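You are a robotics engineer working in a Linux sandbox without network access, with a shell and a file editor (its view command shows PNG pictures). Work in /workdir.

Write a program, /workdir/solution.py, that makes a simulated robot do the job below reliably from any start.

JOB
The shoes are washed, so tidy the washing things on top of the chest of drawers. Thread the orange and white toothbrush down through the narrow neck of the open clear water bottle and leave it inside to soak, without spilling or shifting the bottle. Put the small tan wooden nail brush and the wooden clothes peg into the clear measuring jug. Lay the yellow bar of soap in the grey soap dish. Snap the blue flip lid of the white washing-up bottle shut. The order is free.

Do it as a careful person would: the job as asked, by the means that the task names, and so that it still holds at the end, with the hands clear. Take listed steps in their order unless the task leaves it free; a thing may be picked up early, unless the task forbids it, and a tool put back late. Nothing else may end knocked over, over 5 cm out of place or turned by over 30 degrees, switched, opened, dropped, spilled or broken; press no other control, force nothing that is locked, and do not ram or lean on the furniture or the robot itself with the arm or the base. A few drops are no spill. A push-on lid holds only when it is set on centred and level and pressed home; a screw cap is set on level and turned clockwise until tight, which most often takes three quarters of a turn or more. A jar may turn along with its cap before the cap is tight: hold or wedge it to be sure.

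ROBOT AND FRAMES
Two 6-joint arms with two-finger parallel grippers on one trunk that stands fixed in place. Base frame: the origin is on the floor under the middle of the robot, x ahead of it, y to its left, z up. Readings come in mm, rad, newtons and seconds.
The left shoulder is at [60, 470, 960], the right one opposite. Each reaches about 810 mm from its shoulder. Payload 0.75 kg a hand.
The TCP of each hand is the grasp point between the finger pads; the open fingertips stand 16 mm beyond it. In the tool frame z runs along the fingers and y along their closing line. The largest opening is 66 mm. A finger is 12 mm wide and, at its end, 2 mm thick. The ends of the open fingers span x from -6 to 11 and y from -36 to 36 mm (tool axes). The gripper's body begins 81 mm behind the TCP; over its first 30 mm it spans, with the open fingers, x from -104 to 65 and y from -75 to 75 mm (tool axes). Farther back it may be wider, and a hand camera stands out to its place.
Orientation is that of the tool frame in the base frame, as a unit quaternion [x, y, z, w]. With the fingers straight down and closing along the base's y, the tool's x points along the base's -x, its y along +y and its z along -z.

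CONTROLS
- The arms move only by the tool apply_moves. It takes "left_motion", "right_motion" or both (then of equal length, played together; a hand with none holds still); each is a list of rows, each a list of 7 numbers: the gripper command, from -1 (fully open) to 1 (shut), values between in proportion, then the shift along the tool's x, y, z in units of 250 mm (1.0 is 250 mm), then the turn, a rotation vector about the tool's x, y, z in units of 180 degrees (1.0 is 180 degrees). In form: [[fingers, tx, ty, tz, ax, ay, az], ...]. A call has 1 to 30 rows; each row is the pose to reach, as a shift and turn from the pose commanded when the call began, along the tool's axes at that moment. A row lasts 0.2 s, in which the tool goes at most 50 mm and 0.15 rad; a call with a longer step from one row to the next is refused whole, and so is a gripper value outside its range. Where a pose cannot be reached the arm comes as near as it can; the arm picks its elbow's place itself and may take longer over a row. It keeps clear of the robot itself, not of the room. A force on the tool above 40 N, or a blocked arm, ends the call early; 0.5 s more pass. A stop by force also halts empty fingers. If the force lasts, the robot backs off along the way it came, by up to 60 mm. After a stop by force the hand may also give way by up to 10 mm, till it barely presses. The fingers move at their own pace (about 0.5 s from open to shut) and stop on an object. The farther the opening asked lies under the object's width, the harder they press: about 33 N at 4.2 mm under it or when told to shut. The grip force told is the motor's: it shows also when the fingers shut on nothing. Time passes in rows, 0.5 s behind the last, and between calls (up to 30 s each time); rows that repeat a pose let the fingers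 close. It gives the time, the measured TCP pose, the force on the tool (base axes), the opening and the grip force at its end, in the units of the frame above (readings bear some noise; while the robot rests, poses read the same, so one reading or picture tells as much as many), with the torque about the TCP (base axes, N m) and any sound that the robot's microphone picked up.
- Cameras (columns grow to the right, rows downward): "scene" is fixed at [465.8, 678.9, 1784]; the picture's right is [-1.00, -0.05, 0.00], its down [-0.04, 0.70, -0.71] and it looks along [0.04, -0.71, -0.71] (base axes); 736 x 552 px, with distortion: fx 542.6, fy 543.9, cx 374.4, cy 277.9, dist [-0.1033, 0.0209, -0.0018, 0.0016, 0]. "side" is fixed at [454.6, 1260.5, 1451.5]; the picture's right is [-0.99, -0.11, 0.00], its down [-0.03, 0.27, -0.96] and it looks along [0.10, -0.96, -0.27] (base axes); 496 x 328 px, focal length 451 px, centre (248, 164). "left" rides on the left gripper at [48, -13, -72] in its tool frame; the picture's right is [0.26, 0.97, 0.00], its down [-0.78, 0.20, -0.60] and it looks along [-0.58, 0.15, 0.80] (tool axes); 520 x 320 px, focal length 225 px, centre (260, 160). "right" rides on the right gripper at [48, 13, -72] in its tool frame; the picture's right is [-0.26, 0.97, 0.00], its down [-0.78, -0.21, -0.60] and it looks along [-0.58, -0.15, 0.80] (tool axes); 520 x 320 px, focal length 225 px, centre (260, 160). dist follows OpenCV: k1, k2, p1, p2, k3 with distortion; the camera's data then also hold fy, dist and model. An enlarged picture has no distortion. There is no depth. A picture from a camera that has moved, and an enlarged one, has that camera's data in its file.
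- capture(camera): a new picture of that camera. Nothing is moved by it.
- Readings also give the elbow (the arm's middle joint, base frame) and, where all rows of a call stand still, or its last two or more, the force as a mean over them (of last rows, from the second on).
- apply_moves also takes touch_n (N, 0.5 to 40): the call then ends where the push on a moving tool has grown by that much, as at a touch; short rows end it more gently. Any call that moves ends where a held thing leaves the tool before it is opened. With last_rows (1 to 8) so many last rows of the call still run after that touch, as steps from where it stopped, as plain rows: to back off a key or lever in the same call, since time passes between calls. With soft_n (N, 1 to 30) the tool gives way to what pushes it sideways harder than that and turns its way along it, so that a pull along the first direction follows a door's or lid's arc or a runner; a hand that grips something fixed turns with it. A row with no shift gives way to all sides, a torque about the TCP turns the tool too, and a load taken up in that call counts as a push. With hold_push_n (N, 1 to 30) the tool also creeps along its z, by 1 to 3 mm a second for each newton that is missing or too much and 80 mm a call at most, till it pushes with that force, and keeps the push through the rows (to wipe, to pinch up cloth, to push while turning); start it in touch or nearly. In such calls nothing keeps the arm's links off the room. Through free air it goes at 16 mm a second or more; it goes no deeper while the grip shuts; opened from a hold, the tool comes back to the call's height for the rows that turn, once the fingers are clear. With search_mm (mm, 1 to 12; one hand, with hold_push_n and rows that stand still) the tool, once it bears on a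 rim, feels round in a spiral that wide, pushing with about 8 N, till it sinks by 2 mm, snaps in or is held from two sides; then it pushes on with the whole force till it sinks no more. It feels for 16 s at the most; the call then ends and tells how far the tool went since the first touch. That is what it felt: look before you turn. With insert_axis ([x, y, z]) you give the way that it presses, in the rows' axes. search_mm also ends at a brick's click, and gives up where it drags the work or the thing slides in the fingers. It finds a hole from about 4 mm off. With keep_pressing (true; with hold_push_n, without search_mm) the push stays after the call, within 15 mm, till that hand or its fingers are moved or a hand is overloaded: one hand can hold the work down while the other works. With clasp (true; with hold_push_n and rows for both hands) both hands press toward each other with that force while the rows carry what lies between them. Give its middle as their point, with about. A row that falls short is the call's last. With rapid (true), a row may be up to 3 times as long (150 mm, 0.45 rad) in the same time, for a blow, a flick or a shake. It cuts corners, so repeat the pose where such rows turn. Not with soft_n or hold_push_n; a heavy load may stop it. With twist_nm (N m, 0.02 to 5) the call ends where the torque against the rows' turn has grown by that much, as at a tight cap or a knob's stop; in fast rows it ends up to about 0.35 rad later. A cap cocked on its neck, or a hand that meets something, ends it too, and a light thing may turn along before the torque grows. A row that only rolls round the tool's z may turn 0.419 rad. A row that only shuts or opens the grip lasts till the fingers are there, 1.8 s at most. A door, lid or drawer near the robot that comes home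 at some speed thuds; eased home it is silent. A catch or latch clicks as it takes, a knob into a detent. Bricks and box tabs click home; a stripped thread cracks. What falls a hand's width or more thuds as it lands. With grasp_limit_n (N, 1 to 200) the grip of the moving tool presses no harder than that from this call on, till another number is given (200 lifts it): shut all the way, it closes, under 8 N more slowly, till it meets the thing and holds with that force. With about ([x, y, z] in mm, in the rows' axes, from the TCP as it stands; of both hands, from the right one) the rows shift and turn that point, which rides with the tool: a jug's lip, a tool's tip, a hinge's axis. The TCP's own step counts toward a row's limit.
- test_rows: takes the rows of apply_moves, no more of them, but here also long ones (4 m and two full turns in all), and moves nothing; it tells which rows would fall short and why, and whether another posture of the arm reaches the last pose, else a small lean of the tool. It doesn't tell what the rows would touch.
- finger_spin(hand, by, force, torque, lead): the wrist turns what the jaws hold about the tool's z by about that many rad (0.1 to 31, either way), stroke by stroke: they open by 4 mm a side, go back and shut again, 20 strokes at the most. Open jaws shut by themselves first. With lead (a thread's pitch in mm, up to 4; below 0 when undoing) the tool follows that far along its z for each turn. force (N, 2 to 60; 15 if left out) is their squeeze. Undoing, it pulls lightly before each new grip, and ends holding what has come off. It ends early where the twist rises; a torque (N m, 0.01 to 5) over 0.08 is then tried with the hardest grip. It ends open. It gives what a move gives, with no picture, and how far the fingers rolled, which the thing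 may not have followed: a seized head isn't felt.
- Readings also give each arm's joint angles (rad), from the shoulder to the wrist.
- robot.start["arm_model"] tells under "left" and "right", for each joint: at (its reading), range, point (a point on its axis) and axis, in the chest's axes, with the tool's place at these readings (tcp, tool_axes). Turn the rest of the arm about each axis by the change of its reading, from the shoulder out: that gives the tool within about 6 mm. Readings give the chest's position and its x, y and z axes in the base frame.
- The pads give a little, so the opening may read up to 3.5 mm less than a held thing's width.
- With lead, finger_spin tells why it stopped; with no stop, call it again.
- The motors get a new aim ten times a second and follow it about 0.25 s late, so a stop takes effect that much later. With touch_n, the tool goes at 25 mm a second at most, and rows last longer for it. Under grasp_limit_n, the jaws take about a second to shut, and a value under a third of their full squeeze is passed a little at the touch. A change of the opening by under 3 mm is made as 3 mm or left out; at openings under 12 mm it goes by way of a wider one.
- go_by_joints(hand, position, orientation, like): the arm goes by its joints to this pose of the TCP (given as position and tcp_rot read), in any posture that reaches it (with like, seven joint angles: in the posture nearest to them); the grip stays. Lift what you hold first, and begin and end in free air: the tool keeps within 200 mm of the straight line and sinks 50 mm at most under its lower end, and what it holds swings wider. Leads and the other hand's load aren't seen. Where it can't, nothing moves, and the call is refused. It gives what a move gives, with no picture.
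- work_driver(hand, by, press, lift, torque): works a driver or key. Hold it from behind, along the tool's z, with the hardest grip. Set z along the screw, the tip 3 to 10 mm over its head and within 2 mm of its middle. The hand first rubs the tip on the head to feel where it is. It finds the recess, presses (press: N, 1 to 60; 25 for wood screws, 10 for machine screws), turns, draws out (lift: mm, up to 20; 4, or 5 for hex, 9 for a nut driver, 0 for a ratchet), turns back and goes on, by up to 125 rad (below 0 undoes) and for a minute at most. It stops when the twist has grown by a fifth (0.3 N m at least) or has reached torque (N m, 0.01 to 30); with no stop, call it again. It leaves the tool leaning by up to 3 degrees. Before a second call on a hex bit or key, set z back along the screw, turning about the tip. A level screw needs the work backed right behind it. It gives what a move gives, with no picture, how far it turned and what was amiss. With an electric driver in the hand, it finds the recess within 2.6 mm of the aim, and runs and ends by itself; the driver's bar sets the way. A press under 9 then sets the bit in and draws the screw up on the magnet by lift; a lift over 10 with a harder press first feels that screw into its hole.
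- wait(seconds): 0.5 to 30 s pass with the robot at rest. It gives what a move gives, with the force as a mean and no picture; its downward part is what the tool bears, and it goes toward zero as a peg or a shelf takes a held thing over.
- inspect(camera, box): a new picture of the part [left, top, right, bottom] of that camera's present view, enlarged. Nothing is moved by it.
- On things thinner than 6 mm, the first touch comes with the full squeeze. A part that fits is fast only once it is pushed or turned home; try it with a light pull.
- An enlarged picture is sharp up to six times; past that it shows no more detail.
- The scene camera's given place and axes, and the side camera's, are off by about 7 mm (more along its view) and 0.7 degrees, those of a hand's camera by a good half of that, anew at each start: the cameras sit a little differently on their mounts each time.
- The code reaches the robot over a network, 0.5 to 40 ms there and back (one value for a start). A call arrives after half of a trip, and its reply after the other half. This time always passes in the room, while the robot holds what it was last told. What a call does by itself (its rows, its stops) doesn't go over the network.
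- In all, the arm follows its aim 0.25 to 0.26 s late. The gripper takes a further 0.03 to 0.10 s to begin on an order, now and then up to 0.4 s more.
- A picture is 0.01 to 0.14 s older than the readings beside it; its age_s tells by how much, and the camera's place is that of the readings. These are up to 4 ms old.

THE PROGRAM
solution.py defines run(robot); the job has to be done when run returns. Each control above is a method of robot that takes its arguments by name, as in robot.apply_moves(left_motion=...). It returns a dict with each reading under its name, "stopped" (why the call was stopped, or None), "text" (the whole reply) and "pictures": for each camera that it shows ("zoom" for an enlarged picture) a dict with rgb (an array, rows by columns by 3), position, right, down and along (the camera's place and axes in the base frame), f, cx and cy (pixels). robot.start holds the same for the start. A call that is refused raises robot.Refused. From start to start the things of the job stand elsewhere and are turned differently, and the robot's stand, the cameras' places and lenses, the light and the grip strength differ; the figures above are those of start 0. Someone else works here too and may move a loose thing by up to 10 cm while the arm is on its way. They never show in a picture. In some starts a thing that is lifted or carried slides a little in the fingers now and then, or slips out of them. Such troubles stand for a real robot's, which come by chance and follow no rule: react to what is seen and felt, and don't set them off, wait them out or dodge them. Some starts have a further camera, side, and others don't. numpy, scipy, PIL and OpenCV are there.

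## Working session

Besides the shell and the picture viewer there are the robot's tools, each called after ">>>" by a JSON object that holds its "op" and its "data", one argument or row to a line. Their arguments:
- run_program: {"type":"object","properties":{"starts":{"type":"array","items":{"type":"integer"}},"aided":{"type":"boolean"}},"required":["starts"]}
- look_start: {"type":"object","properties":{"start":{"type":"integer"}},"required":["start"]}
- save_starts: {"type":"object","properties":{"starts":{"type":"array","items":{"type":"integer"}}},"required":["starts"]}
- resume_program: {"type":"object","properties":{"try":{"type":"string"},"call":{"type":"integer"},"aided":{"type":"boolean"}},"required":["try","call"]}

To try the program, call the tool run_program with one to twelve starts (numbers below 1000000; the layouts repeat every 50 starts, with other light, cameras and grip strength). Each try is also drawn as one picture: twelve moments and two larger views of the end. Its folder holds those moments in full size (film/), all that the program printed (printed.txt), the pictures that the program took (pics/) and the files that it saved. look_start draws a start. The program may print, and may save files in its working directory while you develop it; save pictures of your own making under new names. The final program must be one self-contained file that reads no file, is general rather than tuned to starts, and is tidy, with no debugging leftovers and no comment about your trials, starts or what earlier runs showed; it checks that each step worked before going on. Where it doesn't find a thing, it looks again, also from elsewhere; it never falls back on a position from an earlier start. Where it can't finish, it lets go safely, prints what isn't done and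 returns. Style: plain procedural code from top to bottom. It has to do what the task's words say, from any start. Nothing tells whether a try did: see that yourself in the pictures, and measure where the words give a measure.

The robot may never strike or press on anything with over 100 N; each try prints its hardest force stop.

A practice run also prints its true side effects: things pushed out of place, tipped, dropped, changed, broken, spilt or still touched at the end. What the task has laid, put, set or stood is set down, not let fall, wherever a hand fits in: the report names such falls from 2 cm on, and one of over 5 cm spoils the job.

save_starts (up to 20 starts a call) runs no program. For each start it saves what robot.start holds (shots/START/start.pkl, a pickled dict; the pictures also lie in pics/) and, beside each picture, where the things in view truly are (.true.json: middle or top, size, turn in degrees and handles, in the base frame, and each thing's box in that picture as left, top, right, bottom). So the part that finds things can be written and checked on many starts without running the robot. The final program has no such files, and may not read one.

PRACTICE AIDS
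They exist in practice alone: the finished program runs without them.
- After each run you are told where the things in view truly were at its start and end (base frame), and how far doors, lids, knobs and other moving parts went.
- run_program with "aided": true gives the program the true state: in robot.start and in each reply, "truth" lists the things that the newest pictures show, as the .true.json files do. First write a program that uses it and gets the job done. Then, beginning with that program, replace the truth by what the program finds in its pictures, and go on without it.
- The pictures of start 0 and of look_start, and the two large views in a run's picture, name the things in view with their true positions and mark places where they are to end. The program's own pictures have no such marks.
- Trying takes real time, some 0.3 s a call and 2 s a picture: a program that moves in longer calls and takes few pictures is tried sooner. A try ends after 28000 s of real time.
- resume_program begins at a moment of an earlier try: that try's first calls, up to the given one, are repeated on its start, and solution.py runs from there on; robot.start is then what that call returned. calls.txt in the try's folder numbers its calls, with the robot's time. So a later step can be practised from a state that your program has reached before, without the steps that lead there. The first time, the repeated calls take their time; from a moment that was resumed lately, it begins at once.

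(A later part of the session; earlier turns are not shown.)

>>> {"op": "run_program", "data": {
  "starts": [4,11,19,1,0,6],
  "aided": true
}}

```text
start 4: the program ran to its end; ended at 339 s after 236 calls; force stops 0; side effects: none; picture: runs/013_start4/film.png
truly, at the start (base frame, mm): toothbrush middle [496.0, -66.0, 868.0], turned 42.0 degrees; water bottle middle [609.0, -194.0, 966.0], turned -49.0 degrees; clothes peg middle [464.0, 259.0, 865.0], turned -3.0 degrees; measuring jug middle [592.0, 194.0, 932.0], turned 85.0 degrees; nail brush middle [416.0, 116.0, 877.0], turned 101.0 degrees; washing up bottle flip lid middle [600.0, -300.0, 1074.0], turned to 150.0 degrees (shut 0.0, open 150.0); bar of soap middle [343.0, -132.0, 875.0], turned -83.0 degrees; soap dish middle [469.0, -289.0, 872.0], turned 170.0 degrees; washing up bottle middle [640.0, -300.0, 963.0], turned 90.0 degrees; light switch rocker middle [736.0, -480.0, 1243.0], turned to 7.0 degrees (shut -7.0, open 7.0)
truly, at the end (base frame, mm): toothbrush middle [606.0, -194.0, 959.0], turned 179.0 degrees; water bottle middle [609.0, -194.0, 966.0], turned -49.0 degrees; clothes peg middle [613.0, 151.0, 900.0], turned 124.0 degrees; measuring jug middle [592.0, 193.0, 932.0], turned 85.0 degrees; nail brush middle [577.0, 164.0, 910.0], turned -129.0 degrees; washing up bottle flip lid middle [640.0, -300.0, 1070.0], turned to -0.0 degrees (shut 0.0, open 150.0); bar of soap middle [466.0, -294.0, 884.0], turned -11.0 degrees; soap dish middle [469.0, -290.0, 872.0], turned 169.0 degrees
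truly, parts that move: washing up bottle flip lid turns from 0 (shut) to 150 (open) degrees: 150 at the start, -0 to 150 on the way, -0 at the end; light switch rocker turns from -7 (shut) to 7 (open) degrees: 7 at the start, 7 to 7 on the way, 7 at the end; top chest drawer slides from 0 (shut) to 313 (open) mm: 0 at the start, 0 to 0 on the way, 0 at the end; second chest drawer slides from 0 (shut) to 313 (open) mm: 0 at the start, 0 to 0 on the way, 0 at the end
Not done: toothbrush
 real 492s cpu 70s

start 11: the program ran to its end; ended at 334 s after 213 calls; force stops 0; side effects: none; picture: runs/013_start11/film.png
truly, at the start (base frame, mm): toothbrush middle [524.0, 33.0, 868.0], turned 70.0 degrees; water bottle middle [639.0, -181.0, 966.0], turned -81.0 degrees; clothes peg middle [420.0, 249.0, 865.0], turned -77.0 degrees; measuring jug middle [682.0, 97.0, 932.0], turned -79.0 degrees; nail brush middle [355.0, 8.0, 877.0], turned 122.0 degrees; washing up bottle flip lid middle [600.0, -300.0, 1074.0], turned to 150.0 degrees (shut 0.0, open 150.0); bar of soap middle [462.0, -183.0, 875.0], turned -56.0 degrees; soap dish middle [437.0, -321.0, 872.0], turned 103.0 degrees; washing up bottle middle [640.0, -300.0, 963.0], turned 90.0 degrees; light switch rocker middle [736.0, -480.0, 1243.0], turned to 7.0 degrees (shut -7.0, open 7.0)
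truly, at the end (base frame, mm): toothbrush middle [636.0, -180.0, 959.0], turned 176.0 degrees; water bottle middle [639.0, -181.0, 966.0], turned -81.0 degrees; clothes peg middle [692.0, 111.0, 869.0], turned 69.0 degrees; measuring jug middle [680.0, 97.0, 932.0], turned -77.0 degrees; nail brush middle [675.0, 108.0, 890.0], turned -40.0 degrees; washing up bottle flip lid middle [640.0, -300.0, 1070.0], turned to -0.0 degrees (shut 0.0, open 150.0); bar of soap middle [437.0, -323.0, 884.0], turned -77.0 degrees; soap dish middle [437.0, -321.0, 872.0], turned 103.0 degrees
truly, parts that move: washing up bottle flip lid turns from 0 (shut) to 150 (open) degrees: 150 at the start, -0 to 150 on the way, -0 at the end; light switch rocker turns from -7 (shut) to 7 (open) degrees: 7 at the start, 7 to 7 on the way, 7 at the end; top chest drawer slides from 0 (shut) to 313 (open) mm: 0 at the start, 0 to 0 on the way, 0 at the end; second chest drawer slides from 0 (shut) to 313 (open) mm: 0 at the start, 0 to 0 on the way, 0 at the end
All done.
 real 452s cpu 64s

start 19: the program ran to its end; ended at 492 s after 294 calls; force stops 0; side effects: none; picture: runs/013_start19/film.png
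truly, at the start (base frame, mm): toothbrush middle [355.0, 66.0, 868.0], turned -81.0 degrees; water bottle middle [618.0, 81.0, 966.0], turned -154.0 degrees; clothes peg middle [380.0, 378.0, 865.0], turned -22.0 degrees; measuring jug middle [614.0, 251.0, 932.0], turned 11.0 degrees; nail brush middle [357.0, 236.0, 877.0], turned -26.0 degrees; washing up bottle flip lid middle [600.0, -200.0, 1074.0], turned to 150.0 degrees (shut 0.0, open 150.0); bar of soap middle [459.0, -69.0, 875.0], turned -64.0 degrees; soap dish middle [495.0, -214.0, 872.0], turned 110.0 degrees
truly, at the end (base frame, mm): toothbrush middle [613.0, 82.0, 959.0], turned 141.0 degrees; water bottle middle [618.0, 81.0, 966.0], turned -154.0 degrees; clothes peg middle [606.0, 243.0, 869.0], turned 173.0 degrees; measuring jug middle [615.0, 251.0, 932.0], turned 11.0 degrees; nail brush middle [611.0, 242.0, 918.0], turned -17.0 degrees; washing up bottle flip lid middle [640.0, -200.0, 1070.0], turned to -0.0 degrees (shut 0.0, open 150.0); bar of soap middle [498.0, -214.0, 884.0], turned -70.0 degrees; soap dish middle [495.0, -214.0, 872.0], turned 110.0 degrees
truly, parts that move: washing up bottle flip lid turns from 0 (shut) to 150 (open) degrees: 150 at the start, -0 to 150 on the way, -0 at the end; light switch rocker turns from -7 (shut) to 7 (open) degrees: 7 at the start, 7 to 7 on the way, 7 at the end; top chest drawer slides from 0 (shut) to 313 (open) mm: 0 at the start, 0 to 0 on the way, 0 at the end; second chest drawer slides from 0 (shut) to 313 (open) mm: 0 at the start, 0 to 0 on the way, 0 at the end
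Not done: peg
 real 757s cpu 78s

start 1: the program ran to its end; ended at 445 s after 322 calls; force stops 0; side effects: none; picture: runs/013_start1/film.png
truly, at the start (base frame, mm): toothbrush middle [564.0, -42.0, 868.0], turned -72.0 degrees; water bottle middle [587.0, -191.0, 966.0], turned 97.0 degrees; clothes peg middle [353.0, 102.0, 865.0], turned 173.0 degrees; measuring jug middle [610.0, 208.0, 932.0], turned -106.0 degrees; nail brush middle [439.0, 163.0, 877.0], turned 14.0 degrees; washing up bottle flip lid middle [600.0, -300.0, 1074.0], turned to 150.0 degrees (shut 0.0, open 150.0); bar of soap middle [420.0, -42.0, 875.0], turned -39.0 degrees; soap dish middle [416.0, -190.0, 872.0], turned -135.0 degrees; washing up bottle middle [640.0, -300.0, 963.0], turned 90.0 degrees; light switch rocker middle [736.0, -480.0, 1243.0], turned to 7.0 degrees (shut -7.0, open 7.0)
truly, at the end (base frame, mm): toothbrush middle [583.0, -192.0, 959.0], turned -175.0 degrees; water bottle middle [587.0, -191.0, 966.0], turned 97.0 degrees; clothes peg middle [605.0, 215.0, 869.0], turned 164.0 degrees; measuring jug middle [610.0, 209.0, 932.0], turned -105.0 degrees; nail brush middle [602.0, 243.0, 913.0], turned -71.0 degrees; washing up bottle flip lid middle [640.0, -300.0, 1070.0], turned to -0.0 degrees (shut 0.0, open 150.0); bar of soap middle [415.0, -190.0, 884.0], turned -136.0 degrees; soap dish middle [416.0, -190.0, 872.0], turned -135.0 degrees
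truly, parts that move: washing up bottle flip lid turns from 0 (shut) to 150 (open) degrees: 150 at the start, -0 to 150 on the way, -0 at the end; light switch rocker turns from -7 (shut) to 7 (open) degrees: 7 at the start, 7 to 7 on the way, 7 at the end; top chest drawer slides from 0 (shut) to 313 (open) mm: 0 at the start, 0 to 0 on the way, 0 at the end; second chest drawer slides from 0 (shut) to 313 (open) mm: 0 at the start, 0 to 0 on the way, 0 at the end
All done.
 real 709s cpu 66s

start 0: the program ran to its end; ended at 605 s after 321 calls; force stops 0; side effects: nail brush on the floor; nail brush was dropped, not set down; picture: runs/013_start0/film.png
truly, at the start (base frame, mm): toothbrush middle [610.0, 69.0, 868.0], turned 180.0 degrees; water bottle middle [573.0, -35.0, 966.0], turned -170.0 degrees; clothes peg middle [531.0, 127.0, 865.0], turned -125.0 degrees; measuring jug middle [686.0, 234.0, 932.0], turned -29.0 degrees; nail brush middle [463.0, -23.0, 877.0], turned 36.0 degrees; washing up bottle flip lid middle [650.0, -250.0, 1074.0], turned to 150.0 degrees (shut 0.0, open 150.0); bar of soap middle [420.0, -153.0, 875.0], turned 3.0 degrees; soap dish middle [569.0, -287.0, 872.0], turned -25.0 degrees
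truly, at the end (base frame, mm): toothbrush middle [610.0, 69.0, 868.0], turned 180.0 degrees; water bottle middle [573.0, -35.0, 966.0], turned -170.0 degrees; clothes peg middle [531.0, 127.0, 865.0], turned -125.0 degrees; measuring jug middle [686.0, 234.0, 932.0], turned -29.0 degrees; nail brush middle [560.0, -453.0, 17.0], turned -30.0 degrees; washing up bottle flip lid middle [690.0, -250.0, 1070.0], turned to -0.0 degrees (shut 0.0, open 150.0); bar of soap middle [568.0, -286.0, 884.0], turned -24.0 degrees; soap dish middle [569.0, -287.0, 872.0], turned -25.0 degrees
truly, parts that move: washing up bottle flip lid turns from 0 (shut) to 150 (open) degrees: 150 at the start, -0 to 150 on the way, -0 at the end; light switch rocker turns from -7 (shut) to 7 (open) degrees: 7 at the start, 7 to 7 on the way, 7 at the end; top chest drawer slides from 0 (shut) to 313 (open) mm: 0 at the start, 0 to 0 on the way, 0 at the end; second chest drawer slides from 0 (shut) to 313 (open) mm: 0 at the start, 0 to 0 on the way, 0 at the end
Not done: peg, nail brush, toothbrush
 real 970s cpu 142s

start 6: the program ran to its end; ended at 515 s after 339 calls; force stops 0; side effects: none; picture: runs/013_start6/film.png
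truly, at the start (base frame, mm): toothbrush middle [595.0, -41.0, 868.0], turned -51.0 degrees; water bottle middle [702.0, -301.0, 966.0], turned 42.0 degrees; clothes peg middle [375.0, -18.0, 865.0], turned 15.0 degrees; measuring jug middle [613.0, 139.0, 932.0], turned 175.0 degrees; nail brush middle [365.0, -101.0, 877.0], turned -113.0 degrees; washing up bottle flip lid middle [600.0, -400.0, 1074.0], turned to 150.0 degrees (shut 0.0, open 150.0); bar of soap middle [361.0, -421.0, 875.0], turned -86.0 degrees; soap dish middle [401.0, -284.0, 872.0], turned 57.0 degrees; washing up bottle middle [640.0, -400.0, 963.0], turned 90.0 degrees
truly, at the end (base frame, mm): toothbrush middle [701.0, -300.0, 959.0], turned 155.0 degrees; water bottle middle [702.0, -301.0, 966.0], turned 42.0 degrees; clothes peg middle [632.0, 161.0, 869.0], turned -12.0 degrees; measuring jug middle [613.0, 139.0, 932.0], turned 175.0 degrees; nail brush middle [628.0, 139.0, 887.0], turned 149.0 degrees; washing up bottle flip lid middle [640.0, -400.0, 1070.0], turned to -0.0 degrees (shut 0.0, open 150.0); bar of soap middle [399.0, -284.0, 884.0], turned -123.0 degrees; soap dish middle [401.0, -284.0, 872.0], turned 57.0 degrees; washing up bottle middle [640.0, -400.0, 963.0], turned 90.0 degrees
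truly, parts that move: washing up bottle flip lid turns from 0 (shut) to 150 (open) degrees: 150 at the start, -0 to 150 on the way, -0 at the end; light switch rocker turns from -7 (shut) to 7 (open) degrees: 7 at the start, 7 to 7 on the way, 7 at the end; top chest drawer slides from 0 (shut) to 313 (open) mm: 0 at the start, 0 to 0 on the way, 0 at the end; second chest drawer slides from 0 (shut) to 313 (open) mm: 0 at the start, 0 to 0 on the way, 0 at the end
All done.
 real 832s cpu 93s
```

```bash
cd /workdir; ls; ls src dev; wc -l src/*.py; ls runs | tail -20
```

```text
dev
pics
runs
shots
solution.py
src
start0
v
dev:
ba.py
cal.py
chk.py
chk2.py
design.py
ed.py
fr.py
fr2.py
lay.py
lib0.py
loc.py
mk.sh
mont.py
ov.py
plot.py
rp.py
runs
see.py
stats.py
t1.py
t2.py
t3.py
t4.py
t5.py
t6.py
t7.py
tex.py
wrap.py

src:
00_head.py
10_kin.py
20_room.py
30_motion.py
40_cam.py
45_cal.py
50_see.py
60_plan.py
70_look.py
80_steps.py
90_run.py
   85 src/00_head.py
   87 src/10_kin.py
  137 src/20_room.py
  154 src/30_motion.py
  129 src/40_cam.py
  184 src/45_cal.py
  185 src/50_see.py
  154 src/60_plan.py
  154 src/70_look.py
  264 src/80_steps.py
   78 src/90_run.py
 1611 total
010_start12
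010_start14
010_start20
010_start22
010_start37
010_start47
010_start6
010_start7
011_start1
011_start11
011_start19
011_start4
012_start11
012_start4
013_start0
013_start1
013_start11
013_start19
013_start4
013_start6
```

```bash
cd /workdir; cat src/00_head.py src/10_kin.py src/20_room.py src/30_motion.py
```

```text
"""Tidy the washing things on the chest of drawers.

The arms and cameras are first calibrated against the wood grain of the chest's top. Then each
thing is found by its colour and outline, handled, and checked in new pictures.
Lengths are in mm, angles in rad, places in the base frame.
"""
import itertools

import cv2
import numpy as np
from scipy.optimize import least_squares, minimize
from scipy.spatial.transform import Rotation

HANDS = ("right", "left")
SIDE = {"right": -1, "left": 1}
TOP = 860.0
UP = np.array([0.0, 0.0, 1.0])

# What the program knows about the robot and the room; filled in by run().
state = {}


# ---------------------------------------------------------------- geometry

def unit(v):
    return v / np.linalg.norm(v, axis=-1, keepdims=True)


def turn(axis, angle):
    """Rotation matrices about the x (0), y (1) or z (2) axis."""
    i, j = (axis + 1) % 3, (axis + 2) % 3
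    R = np.zeros(np.shape(angle) + (3, 3))
    R[..., axis, axis] = 1
    R[..., i, i] = R[..., j, j] = np.cos(angle)
    R[..., j, i] = np.sin(angle)
    R[..., i, j] = -R[..., j, i]
    return R


def rotation(vector):
    return cv2.Rodrigues(np.array(vector, float))[0]


def rotation_vector(R):
    return Rotation.from_matrix(R).as_rotvec()


def frame(position=(0, 0, 0), R=np.eye(3)):
    """Homogeneous transforms from positions and rotations."""
    T = np.zeros(np.broadcast_shapes(np.shape(position)[:-1], np.shape(R)[:-2]) + (4, 4))
    T[..., :3, :3] = R
    T[..., :3, 3] = position
    T[..., 3, 3] = 1
    return T


def apply(T, points):
    return np.asarray(points, float) @ T[:3, :3].T + T[:3, 3]


def shifted(T, by):
    return frame(by) @ T


def leaning(heading, lean, roll):
    """Tool axes: fingers down, leant toward a heading, rolled about themselves (degrees)."""
    return turn(2, np.radians(heading)) @ turn(1, np.pi - np.radians(lean)) @ turn(2, np.radians(roll))


def grid(*axes):
    """Every combination of the given values, one per row."""
    return np.stack(np.meshgrid(*axes, indexing="ij"), -1).reshape(-1, len(axes)).astype(float)


def box_points(low, high, spacing):
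    """Points on the surface of a box."""
    points = grid(*[np.linspace(a, b, int(np.ceil((b - a) / spacing)) + 1) for a, b in zip(low, high)])
    return points[(np.isclose(points, low) | np.isclose(points, high)).any(1)]


def circle(radius, z, count=32):
    angle = np.arange(count) * 2 * np.pi / count
    return np.stack([radius * np.cos(angle), radius * np.sin(angle), np.full(count, float(z))], 1)


# ---------------------------------------------------------------- kinematics

UPPER_ARM, ELBOW_BEND, FOREARM, HAND_LENGTH = 305.85, 0.196, 300.0, 199.75
# The joint ranges, narrowed to keep clear of the stops, the straight elbow and the straight wrist.
JOINT_LOW = np.array([-2.0, -1.5, 0.42, -2.9, 0.22, -2.93])
JOINT_HIGH = np.array([2.0, 1.17, 2.9, 2.9, 2.13, 2.93])


def shoulder(hand):
    return np.array([60.0, 470.0 * SIDE[hand], 960.0])


def arm_base(hand, errors=None):
    """The calibrated frame of an arm's shoulder."""
    error = (errors or state["errors"])[hand]
    return frame(shoulder(hand) + error[6:9], rotation([*error[9:11], 0]))


def links(hand, q, errors=None):
    """The elbow, the frame of the forearm at the wrist, and the tool frame for joint angles."""
    base = arm_base(hand, errors)
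    waist = base[:3, :3] @ turn(2, q[..., 0])
    elbow = base[:3, 3] + (waist @ turn(1, q[..., 1] + ELBOW_BEND))[..., 2] * UPPER_ARM
    forearm = waist @ turn(1, q[..., 1] + q[..., 2]) @ turn(2, q[..., 3])
    wrist = elbow + forearm[..., 2] * FOREARM
    tool = forearm @ turn(1, q[..., 4]) @ turn(2, q[..., 5])
    return elbow, frame(wrist, forearm), frame(wrist + tool[..., 2] * HAND_LENGTH, tool)


def forward(hand, q):
    return links(hand, q)[2]


def inverse(hand, T):
    """Joint angles for tool frames; those out of reach get a straight elbow."""
    T = np.linalg.inv(arm_base(hand)) @ T
    wrist = T[..., :3, 3] - T[..., :3, 2] * HAND_LENGTH
    span = np.minimum(np.linalg.norm(wrist, axis=-1), UPPER_ARM + FOREARM - 1e-3)
    waist = np.arctan2(wrist[..., 1], wrist[..., 0])
    slope = np.arctan2(np.hypot(wrist[..., 0], wrist[..., 1]), wrist[..., 2])
    upper = slope - np.arccos((UPPER_ARM ** 2 + span ** 2 - FOREARM ** 2) / (2 * UPPER_ARM * span))
    lower = slope + np.arccos((FOREARM ** 2 + span ** 2 - UPPER_ARM ** 2) / (2 * FOREARM * span))
    M = np.swapaxes(turn(2, waist) @ turn(1, lower), -1, -2) @ T[..., :3, :3]
    return np.stack([waist, upper - ELBOW_BEND, lower - upper + ELBOW_BEND,
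                     np.arctan2(M[..., 1, 2], M[..., 0, 2]), np.arccos(np.clip(M[..., 2, 2], -1, 1)),
                     np.arctan2(M[..., 2, 1], -M[..., 2, 0])], -1)


def slack(q):
    """How far the joints are from leaving their ranges."""
    return np.minimum(q - JOINT_LOW, JOINT_HIGH - q).min(-1)


def read_pose(hand):
    reading = state["reading"]
    return frame(reading[hand + "_position"], Rotation.from_quat(reading[hand + "_tcp_rot"]).as_matrix())


def motor_angles(hand):
    """The joint angles as the motors read them, worked out from the more finely given pose."""
    return inverse(hand, arm_base(hand) @ shifted(read_pose(hand), -shoulder(hand)))


def joints(hand):
    """The true joint angles: the motors' readings plus their calibrated offsets."""
    return motor_angles(hand) + state["errors"][hand][:6]


def tool_pose(hand):
    return forward(hand, joints(hand))


def opening(hand):
    return state["reading"][hand + "_grip_width"]


def joint_lag(hand, q):
    """How far gravity pulls each joint from its command, and how far friction holds it back."""
    elbow, forearm, tool = links(hand, q)
    outward = np.array([np.cos(q[0]), np.sin(q[0]), 0.0])
    wrist_load = np.cross(tool[:3, 2], -1.07 * UP)
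    load = (0.0304 * (elbow - shoulder(hand)) + 5.47 * forearm[:3, 2] + 1.07 * tool[:3, 2]) @ outward
    sag = [0, 2.25 * load - 5.75, 1, 10 * wrist_load @ forearm[:3, 2], 18 * wrist_load @ forearm[:3, 1], 0]
    friction = [2, 0.75 * load + 10.75, 6.5, 2, 3, 3]
    return np.array(sag) / 1000, np.array(friction) / 1000


# ---------------------------------------------------------------- keeping clear

# Each thing's solids in its own frame: x of the middle, half length, half width, corner radius, height.
SOLIDS = {
    "unknown": [(0, 200, 470, 1, 240)],
    "water bottle": [(0, 32, 32, 32, 175), (0, 18, 18, 18, 213)],
    "washing-up bottle": [(0, 23, 40, 20, 170), (-18, 38, 20, 19, 232)],
    "jug": [(0, 61, 61, 61, 145), (14, 87, 12, 8, 145)],
    "dish": [(0, 63, 45, 27, 24)],
    "soap": [(0, 44, 29, 18, 30)],
    "nail brush": [(0, 48, 18, 10, 34)],
    "peg": [(0, 36, 7, 2, 10)],
    "toothbrush": [(0, 95, 8, 6, 14)],
    "cap": [(0, 16, 16, 16, 13)],
}
HAND_BODY = np.vstack([box_points(low, high, 19) for low, high in [
    ((-24, -75, -98), (17, 75, -73)), ((-40, -24, -135), (30, 24, -88)), ((-30, -28, -190), (26, 28, -152)),
    ((-118, -25, -130), (-62, 25, -93)), ((36, -27, -91), (65, 27, -72))]])
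FOREARM_BODY = np.vstack([box_points((-38, -32, -140), (28, 32, 18), 33), box_points((-16, -16, -300), (16, 16, -140), 33)])
STEPS_PER_RAD = np.array([30, 30, 25, 10, 12, 6])


def finger_points(width):
    """Points on both fingers, in the tool frame."""
    z = np.array([16, 8, 0, -11, -22, -35, -48, -60])
    low, high = np.interp(z, (-60, -48, 16), (-22, -29, -2.5)), np.interp(z, (-60, -48, -33, 16), (19, 27, 19, 7.5))
    faces = np.interp(z, (-60, 16), (7, 0)), np.interp(z, (-35, 16), (27, 2))
    return np.vstack([np.stack([x, side * (width / 2 + face), z], 1) for side in (-1, 1)
                      for x in (low, (low + high) / 2, high) for face in faces])


def solid_distance(name, points):
    local = apply(np.linalg.inv(state["things"][name]), points)
    nearest = np.inf
    for middle, length, width, corner, height in SOLIDS[name]:
        x, y = np.abs(local[..., 0] - middle) - length + corner, np.abs(local[..., 1]) - width + corner
        across = np.hypot(np.maximum(x, 0), np.maximum(y, 0)) + np.minimum(np.maximum(x, y), 0) - corner
        above = np.abs(local[..., 2] - height / 2) - height / 2
        outside = np.hypot(np.maximum(across, 0), np.maximum(above, 0))
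        nearest = np.minimum(nearest, outside + np.minimum(np.maximum(across, above), 0))
    return nearest


def arm_distance(hand, q, points):
    """Distance of points from an arm, taken as a few thick rods."""
    elbow, forearm, tool = links(hand, q)
    rods = [(shoulder(hand), elbow, 45), (elbow, forearm[:3, 3], 42)]
    rods += [(*apply(tool, ends), radius) for *ends, radius in [
        ((0, 0, -200), (0, 0, -15), 32), ((0, -55, -80), (0, 55, -80), 30), ((-88, 0, -116), (40, 0, -90), 32)]]
    nearest = np.inf
    for a, b, radius in rods:
        share = np.clip((points - a) @ (b - a) / ((b - a) @ (b - a)), 0, 1)
        nearest = np.minimum(nearest, np.linalg.norm(points - a - share[..., None] * (b - a), axis=-1) - radius)
    return nearest


def room_distance(points, skip=()):
    """Distance of points from the wall, the chest's top and the things on it."""
    nearest = state["wall"] - points[..., 0]
    if "top" not in skip:
        nearest = np.minimum(nearest, points[..., 2] - TOP)
    for name, pose in state["things"].items():
        if name not in skip:
            reach = max(abs(solid[0]) + max(solid[1:3]) for solid in SOLIDS[name]) + 70
            near = (np.abs(points[..., 0] - pose[0, 3]) < reach) & (np.abs(points[..., 1] - pose[1, 3]) < reach)
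            nearest[near] = np.minimum(nearest[near], solid_distance(name, points[near]))
    return nearest


def other(hand):
    return HANDS[hand == HANDS[0]]


def spread(T, points):
    """The points as carried by each of several frames."""
    return points @ np.swapaxes(T[:, :3, :3], 1, 2) + T[:, None, :3, 3]


def arm_points(hand, postures, fingers=None):
    """For each posture, points on the forearm, the hand, the fingers and their load."""
    _, forearm, tool = links(hand, postures)
    fingers = np.vstack([finger_points(opening(hand)), state["load"][hand]]) if fingers is None else fingers
    return np.hstack([spread(tool, np.vstack([HAND_BODY, fingers])), spread(forearm, FOREARM_BODY)])


def clearance(hand, postures, skip=(), fingers=None):
    """For each posture, the least distance of the arm and its load from the room and its own shoulder."""
    points = arm_points(hand, postures, fingers)
    own_base = np.linalg.norm(points[:, ::3] - shoulder(hand), axis=-1).min(1) - 100
    return np.minimum(room_distance(points, skip).min(1), own_base)


def arm_gap(hand, postures, other_posture):
    """For each posture, the least distance of the arm and its load from the other arm."""
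    return arm_distance(other(hand), other_posture, arm_points(hand, postures)[:, ::3]).min(1)


def inside_top(points):
    """How far points are within the edges of the chest's top."""
    return np.minimum(points[..., :2] - state["top"][0], state["top"][1] - points[..., :2]).min(-1)


def path_cost(hand, path):
    """The cost of a joint path: for its length, for close passes, and for a load that overhangs the floor."""
    legs = np.vstack([np.linspace(a, b, 2 + int(np.abs((b - a) * STEPS_PER_RAD).max()))
                      for a, b in zip(path, path[1:])])
    room, gap = clearance(hand, legs), arm_gap(hand, legs, joints(other(hand)))
    steps = np.arange(len(legs))
    closer_than_ends = room < np.minimum(room[0] + 2 * steps, room[-1] + 2 * steps[::-1]) - 4
    margin = room[closer_than_ends].min(initial=40)
    if margin < 18 or room[-1] < 0 or gap.min() < min(30, gap[0] - 4):
        return np.inf
    overhang = 0
    if len(state["load"][hand]):
        inside = inside_top(spread(forward(hand, legs), state["load"][hand]).mean(1))
        overhang = min(inside[0], inside[-1]) - inside.min()
    return len(legs) + 2 * (40 - margin) + overhang / 2


def plan_path(hand, goal):
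    """The best clear joint path to the goal, directly or by way of raised postures; None if there is none."""
    start = joints(hand)
    paths = [[start, goal]]
    for lift, shares in itertools.product((0.15, 0.3, 0.5, 0.8), ([0.5], [0.2, 0.8], [0, 1], [0], [1])):
        stops = start + np.array(shares)[:, None] * (goal - start)
        choices = [stops + [0, -lift, bend, 0, 0, 0] for bend in (0, lift, -0.2)]
        choices.append(inverse(hand, shifted(forward(hand, stops), 400 * lift * UP)))
        paths += [[start, *np.clip(vias, JOINT_LOW, JOINT_HIGH), goal] for vias in choices]
    best, least = None, np.inf
    for path in paths:
        if np.abs(np.diff(path, axis=0) * STEPS_PER_RAD).max(1).sum() + 2 < least:
            cost = path_cost(hand, path)
            if cost < least:
                best, least = np.array(path[1:]), cost
    return best


# ---------------------------------------------------------------- moving

def send(hand, commands):
    """Command the arm through motor angles, one row each; False if the robot stopped early."""
    fingers = float(np.clip(1 - state["grip"][hand] / 33, -1, 1))
    while commands:
        start = np.linalg.inv(forward(hand, state["command"][hand]))
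        rows = []
        while commands and len(rows) < 30 and (not rows or np.linalg.norm(rows[-1][4:]) < 0.9):
            state["command"][hand] = commands.pop(0)
            step = start @ forward(hand, state["command"][hand])
            rows.append([fingers] + (step[:3, 3] / 250).tolist() + (rotation_vector(step[:3, :3]) / np.pi).tolist())
        state["reading"] = state["robot"].apply_moves(**{hand + "_motion": rows})
        state["clicks"] += "click" in str(state["reading"].get("heard"))
        if state["reading"]["stopped"]:
            print("The", hand, "arm stopped early:", state["reading"]["stopped"])
            anchor(hand)
            return False
    return True


def anchor(hand):
    """Command the pose that the arm has now, so that later rows start from a known pose."""
    q = motor_angles(hand)
    state["command"][hand] = q - joint_lag(hand, q)[0]
    pose = shifted(np.linalg.inv(arm_base(hand)) @ forward(hand, state["command"][hand]), shoulder(hand))
    try:
        state["reading"] = state["robot"].go_by_joints(
            hand=hand, position=pose[:3, 3].tolist(),
            orientation=Rotation.from_matrix(pose[:3, :3]).as_quat().tolist())
    except state["robot"].Refused:
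        state["command"][hand] = q


def spaced(hand, path, speed):
    """Cut a joint path into rows of at most speed mm, easing in and out."""
    fine = np.concatenate([np.linspace(a, b, 24, endpoint=False) for a, b in zip(path, path[1:])] + [path[-1:]])
    T = forward(hand, fine)
    shift = np.linalg.norm(np.diff(T[:, :3, 3], axis=0), axis=1)
    swing = np.linalg.norm(np.diff(T[:, :3, :3], axis=0), axis=(1, 2)) / np.sqrt(2)
    swing = np.maximum(swing, np.abs(np.diff(fine, axis=0)).max(1))
    effort = np.r_[0, np.cumsum(np.maximum(shift, 320 * swing) / speed + 1e-9)]
    for count in itertools.count(1):
        index = np.arange(count)
        steps = np.minimum(1, np.minimum(0.4 * (index + 1), 0.3 * (count - index)))
        if steps.sum() >= effort[-1]:
            marks = np.cumsum(steps) * effort[-1] / steps.sum()
            return np.stack([np.interp(marks, effort, column) for column in fine.T], 1)


def follow(hand, path, speed=42):
    """Run through true joint angles, leading each joint by what gravity and friction will take."""
    start = previous = joints(hand)
    sag, friction = joint_lag(hand, start)
    drag = np.clip(motor_angles(hand) - state["command"][hand] - sag, -friction - 0.012, friction + 0.012)
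    commands = [state["command"][hand]]
    for q in spaced(hand, np.vstack([start, path]), speed):
        sag, friction = joint_lag(hand, q)
        way = np.sign(q - previous)
        wanted = -way * friction + np.where(way > 0, *state["drag"][hand])
        drag += (wanted - drag) * np.minimum(1, np.abs(q - previous) / [0.008, 0.002, 0.006, 0.02, 0.02, 0.02])
        command = q - state["errors"][hand][:6] - sag - drag
        step = np.linalg.inv(forward(hand, commands[-1])) @ forward(hand, command)
        count = 1 + int(max(np.linalg.norm(step[:3, 3]) / 48, np.linalg.norm(rotation_vector(step[:3, :3])) / 0.144))
        commands += list(np.linspace(commands[-1], command, count + 1)[1:])
        previous = q
    return send(hand, commands[1:])


def learn_drag(hand, start, goal):
    """After a move through free air, note by how much the shoulder and elbow missed their goal."""
    miss = np.clip(joints(hand) - goal, -0.01, 0.01)
    for joint in (1, 2):
        if abs(goal[joint] - start[joint]) > 0.05:
            state["drag"][hand][int(goal[joint] < start[joint]), joint] += 0.25 * miss[joint]


def line(hand, start, goal):
    """Joint angles along the straight line between two tool frames."""
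    swing = rotation_vector(start[:3, :3].T @ goal[:3, :3])
    count = 1 + int(max(np.linalg.norm(goal[:3, 3] - start[:3, 3]) / 8, np.linalg.norm(swing) / 0.05))
    share = np.linspace(0, 1, count + 1)[1:, None]
    turns = start[:3, :3] @ Rotation.from_rotvec(share * swing).as_matrix()
    return inverse(hand, frame(start[:3, 3] + share * (goal[:3, 3] - start[:3, 3]), turns))


def glide(hand, goal, speed=12):
    """Move the tool in a straight line, as far as the joints allow; False if that isn't all the way."""
    path = np.vstack([joints(hand), line(hand, tool_pose(hand), goal)])
    barred = (np.abs(np.diff(path, axis=0)).max(1) > 1) | (slack(path[1:]) < min(slack(path[0]), 0) - 0.1)
    if barred[0]:
        return False
    return follow(hand, np.minimum(path[1:], JOINT_HIGH + 0.04)[np.cumsum(barred) == 0], speed) and not barred.any()


def inch(hand, point, sideways, down):
    """Lower the tool a little, steering a point of its load sideways by the joints with little friction."""
    q, ease = joints(hand), np.array([1, 0, 0.4, 1, 1, 1])
    places = spread(forward(hand, q + 1e-4 * np.eye(7, 6)), point[None])[:, 0]
    J = (places[:6] - places[6]).T * 1e4 * ease
    steer = ease * (J.T @ np.linalg.solve(J @ J.T + 400 * np.eye(3), [*sideways, 0]))
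    return send(hand, [state["command"][hand] + steer + inverse(hand, shifted(forward(hand, q), -down * UP)) - q])


def settle(hand, goal, tolerance=1.2, tries=4):
    """Correct the tool's place until it is within the tolerance."""
    for _ in range(tries):
        if np.linalg.norm(tool_pose(hand)[:3, 3] - goal[:3, 3]) < tolerance:
            break
        glide(hand, goal, 8)


def set_grip(hand, width):
    state["grip"][hand] = width
    send(hand, [state["command"][hand]] * 2)


def travel(hand, goal, speed=42):
    """Take the tool to a pose through free air; False if there was no way or the arm was stopped."""
    start, posture = joints(hand), inverse(hand, goal)
    if np.abs(posture - start).max() < 0.02:
        return True
    path = plan_path(hand, posture) if slack(posture) > -0.05 else None
    if path is None or not follow(hand, path, speed):
        return False
    learn_drag(hand, start, posture)
    return True


def approach(hand, goal, speed=42):
    """Travel, first taking the other arm out of the way if need be."""
    if travel(hand, goal, speed):
        return True
    park(other(hand))
    return travel(hand, goal, speed)


def rise(hand, height, speed=20):
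    glide(hand, shifted(tool_pose(hand), height * UP), speed)


def sight_lines(eye, targets):
    """Points along the lines from the targets toward an eye."""
    return np.asarray(targets)[:, None] + np.linspace(0, 0.9, 40)[:, None] * (eye - np.asarray(targets))[:, None]


def park(hand):
    """Put the arm where it hides the least of the chest from the scene camera."""
    lines = sight_lines(state["mounts"]["scene"][:3, 3], grid(np.linspace(310, 780, 5), np.linspace(-500, 400, 7), [TOP]))
    poses = [frame(shoulder(hand) + turn(2, np.radians(SIDE[hand] * heading)) @ [reach, 0, 60],
                   leaning(SIDE[hand] * heading, 0, 0)) for heading in (15, 40, 70) for reach in (230, 400)]
    travel(hand, max(poses, key=lambda pose: min(arm_distance(hand, inverse(hand, pose), lines).min(), 15)))
```

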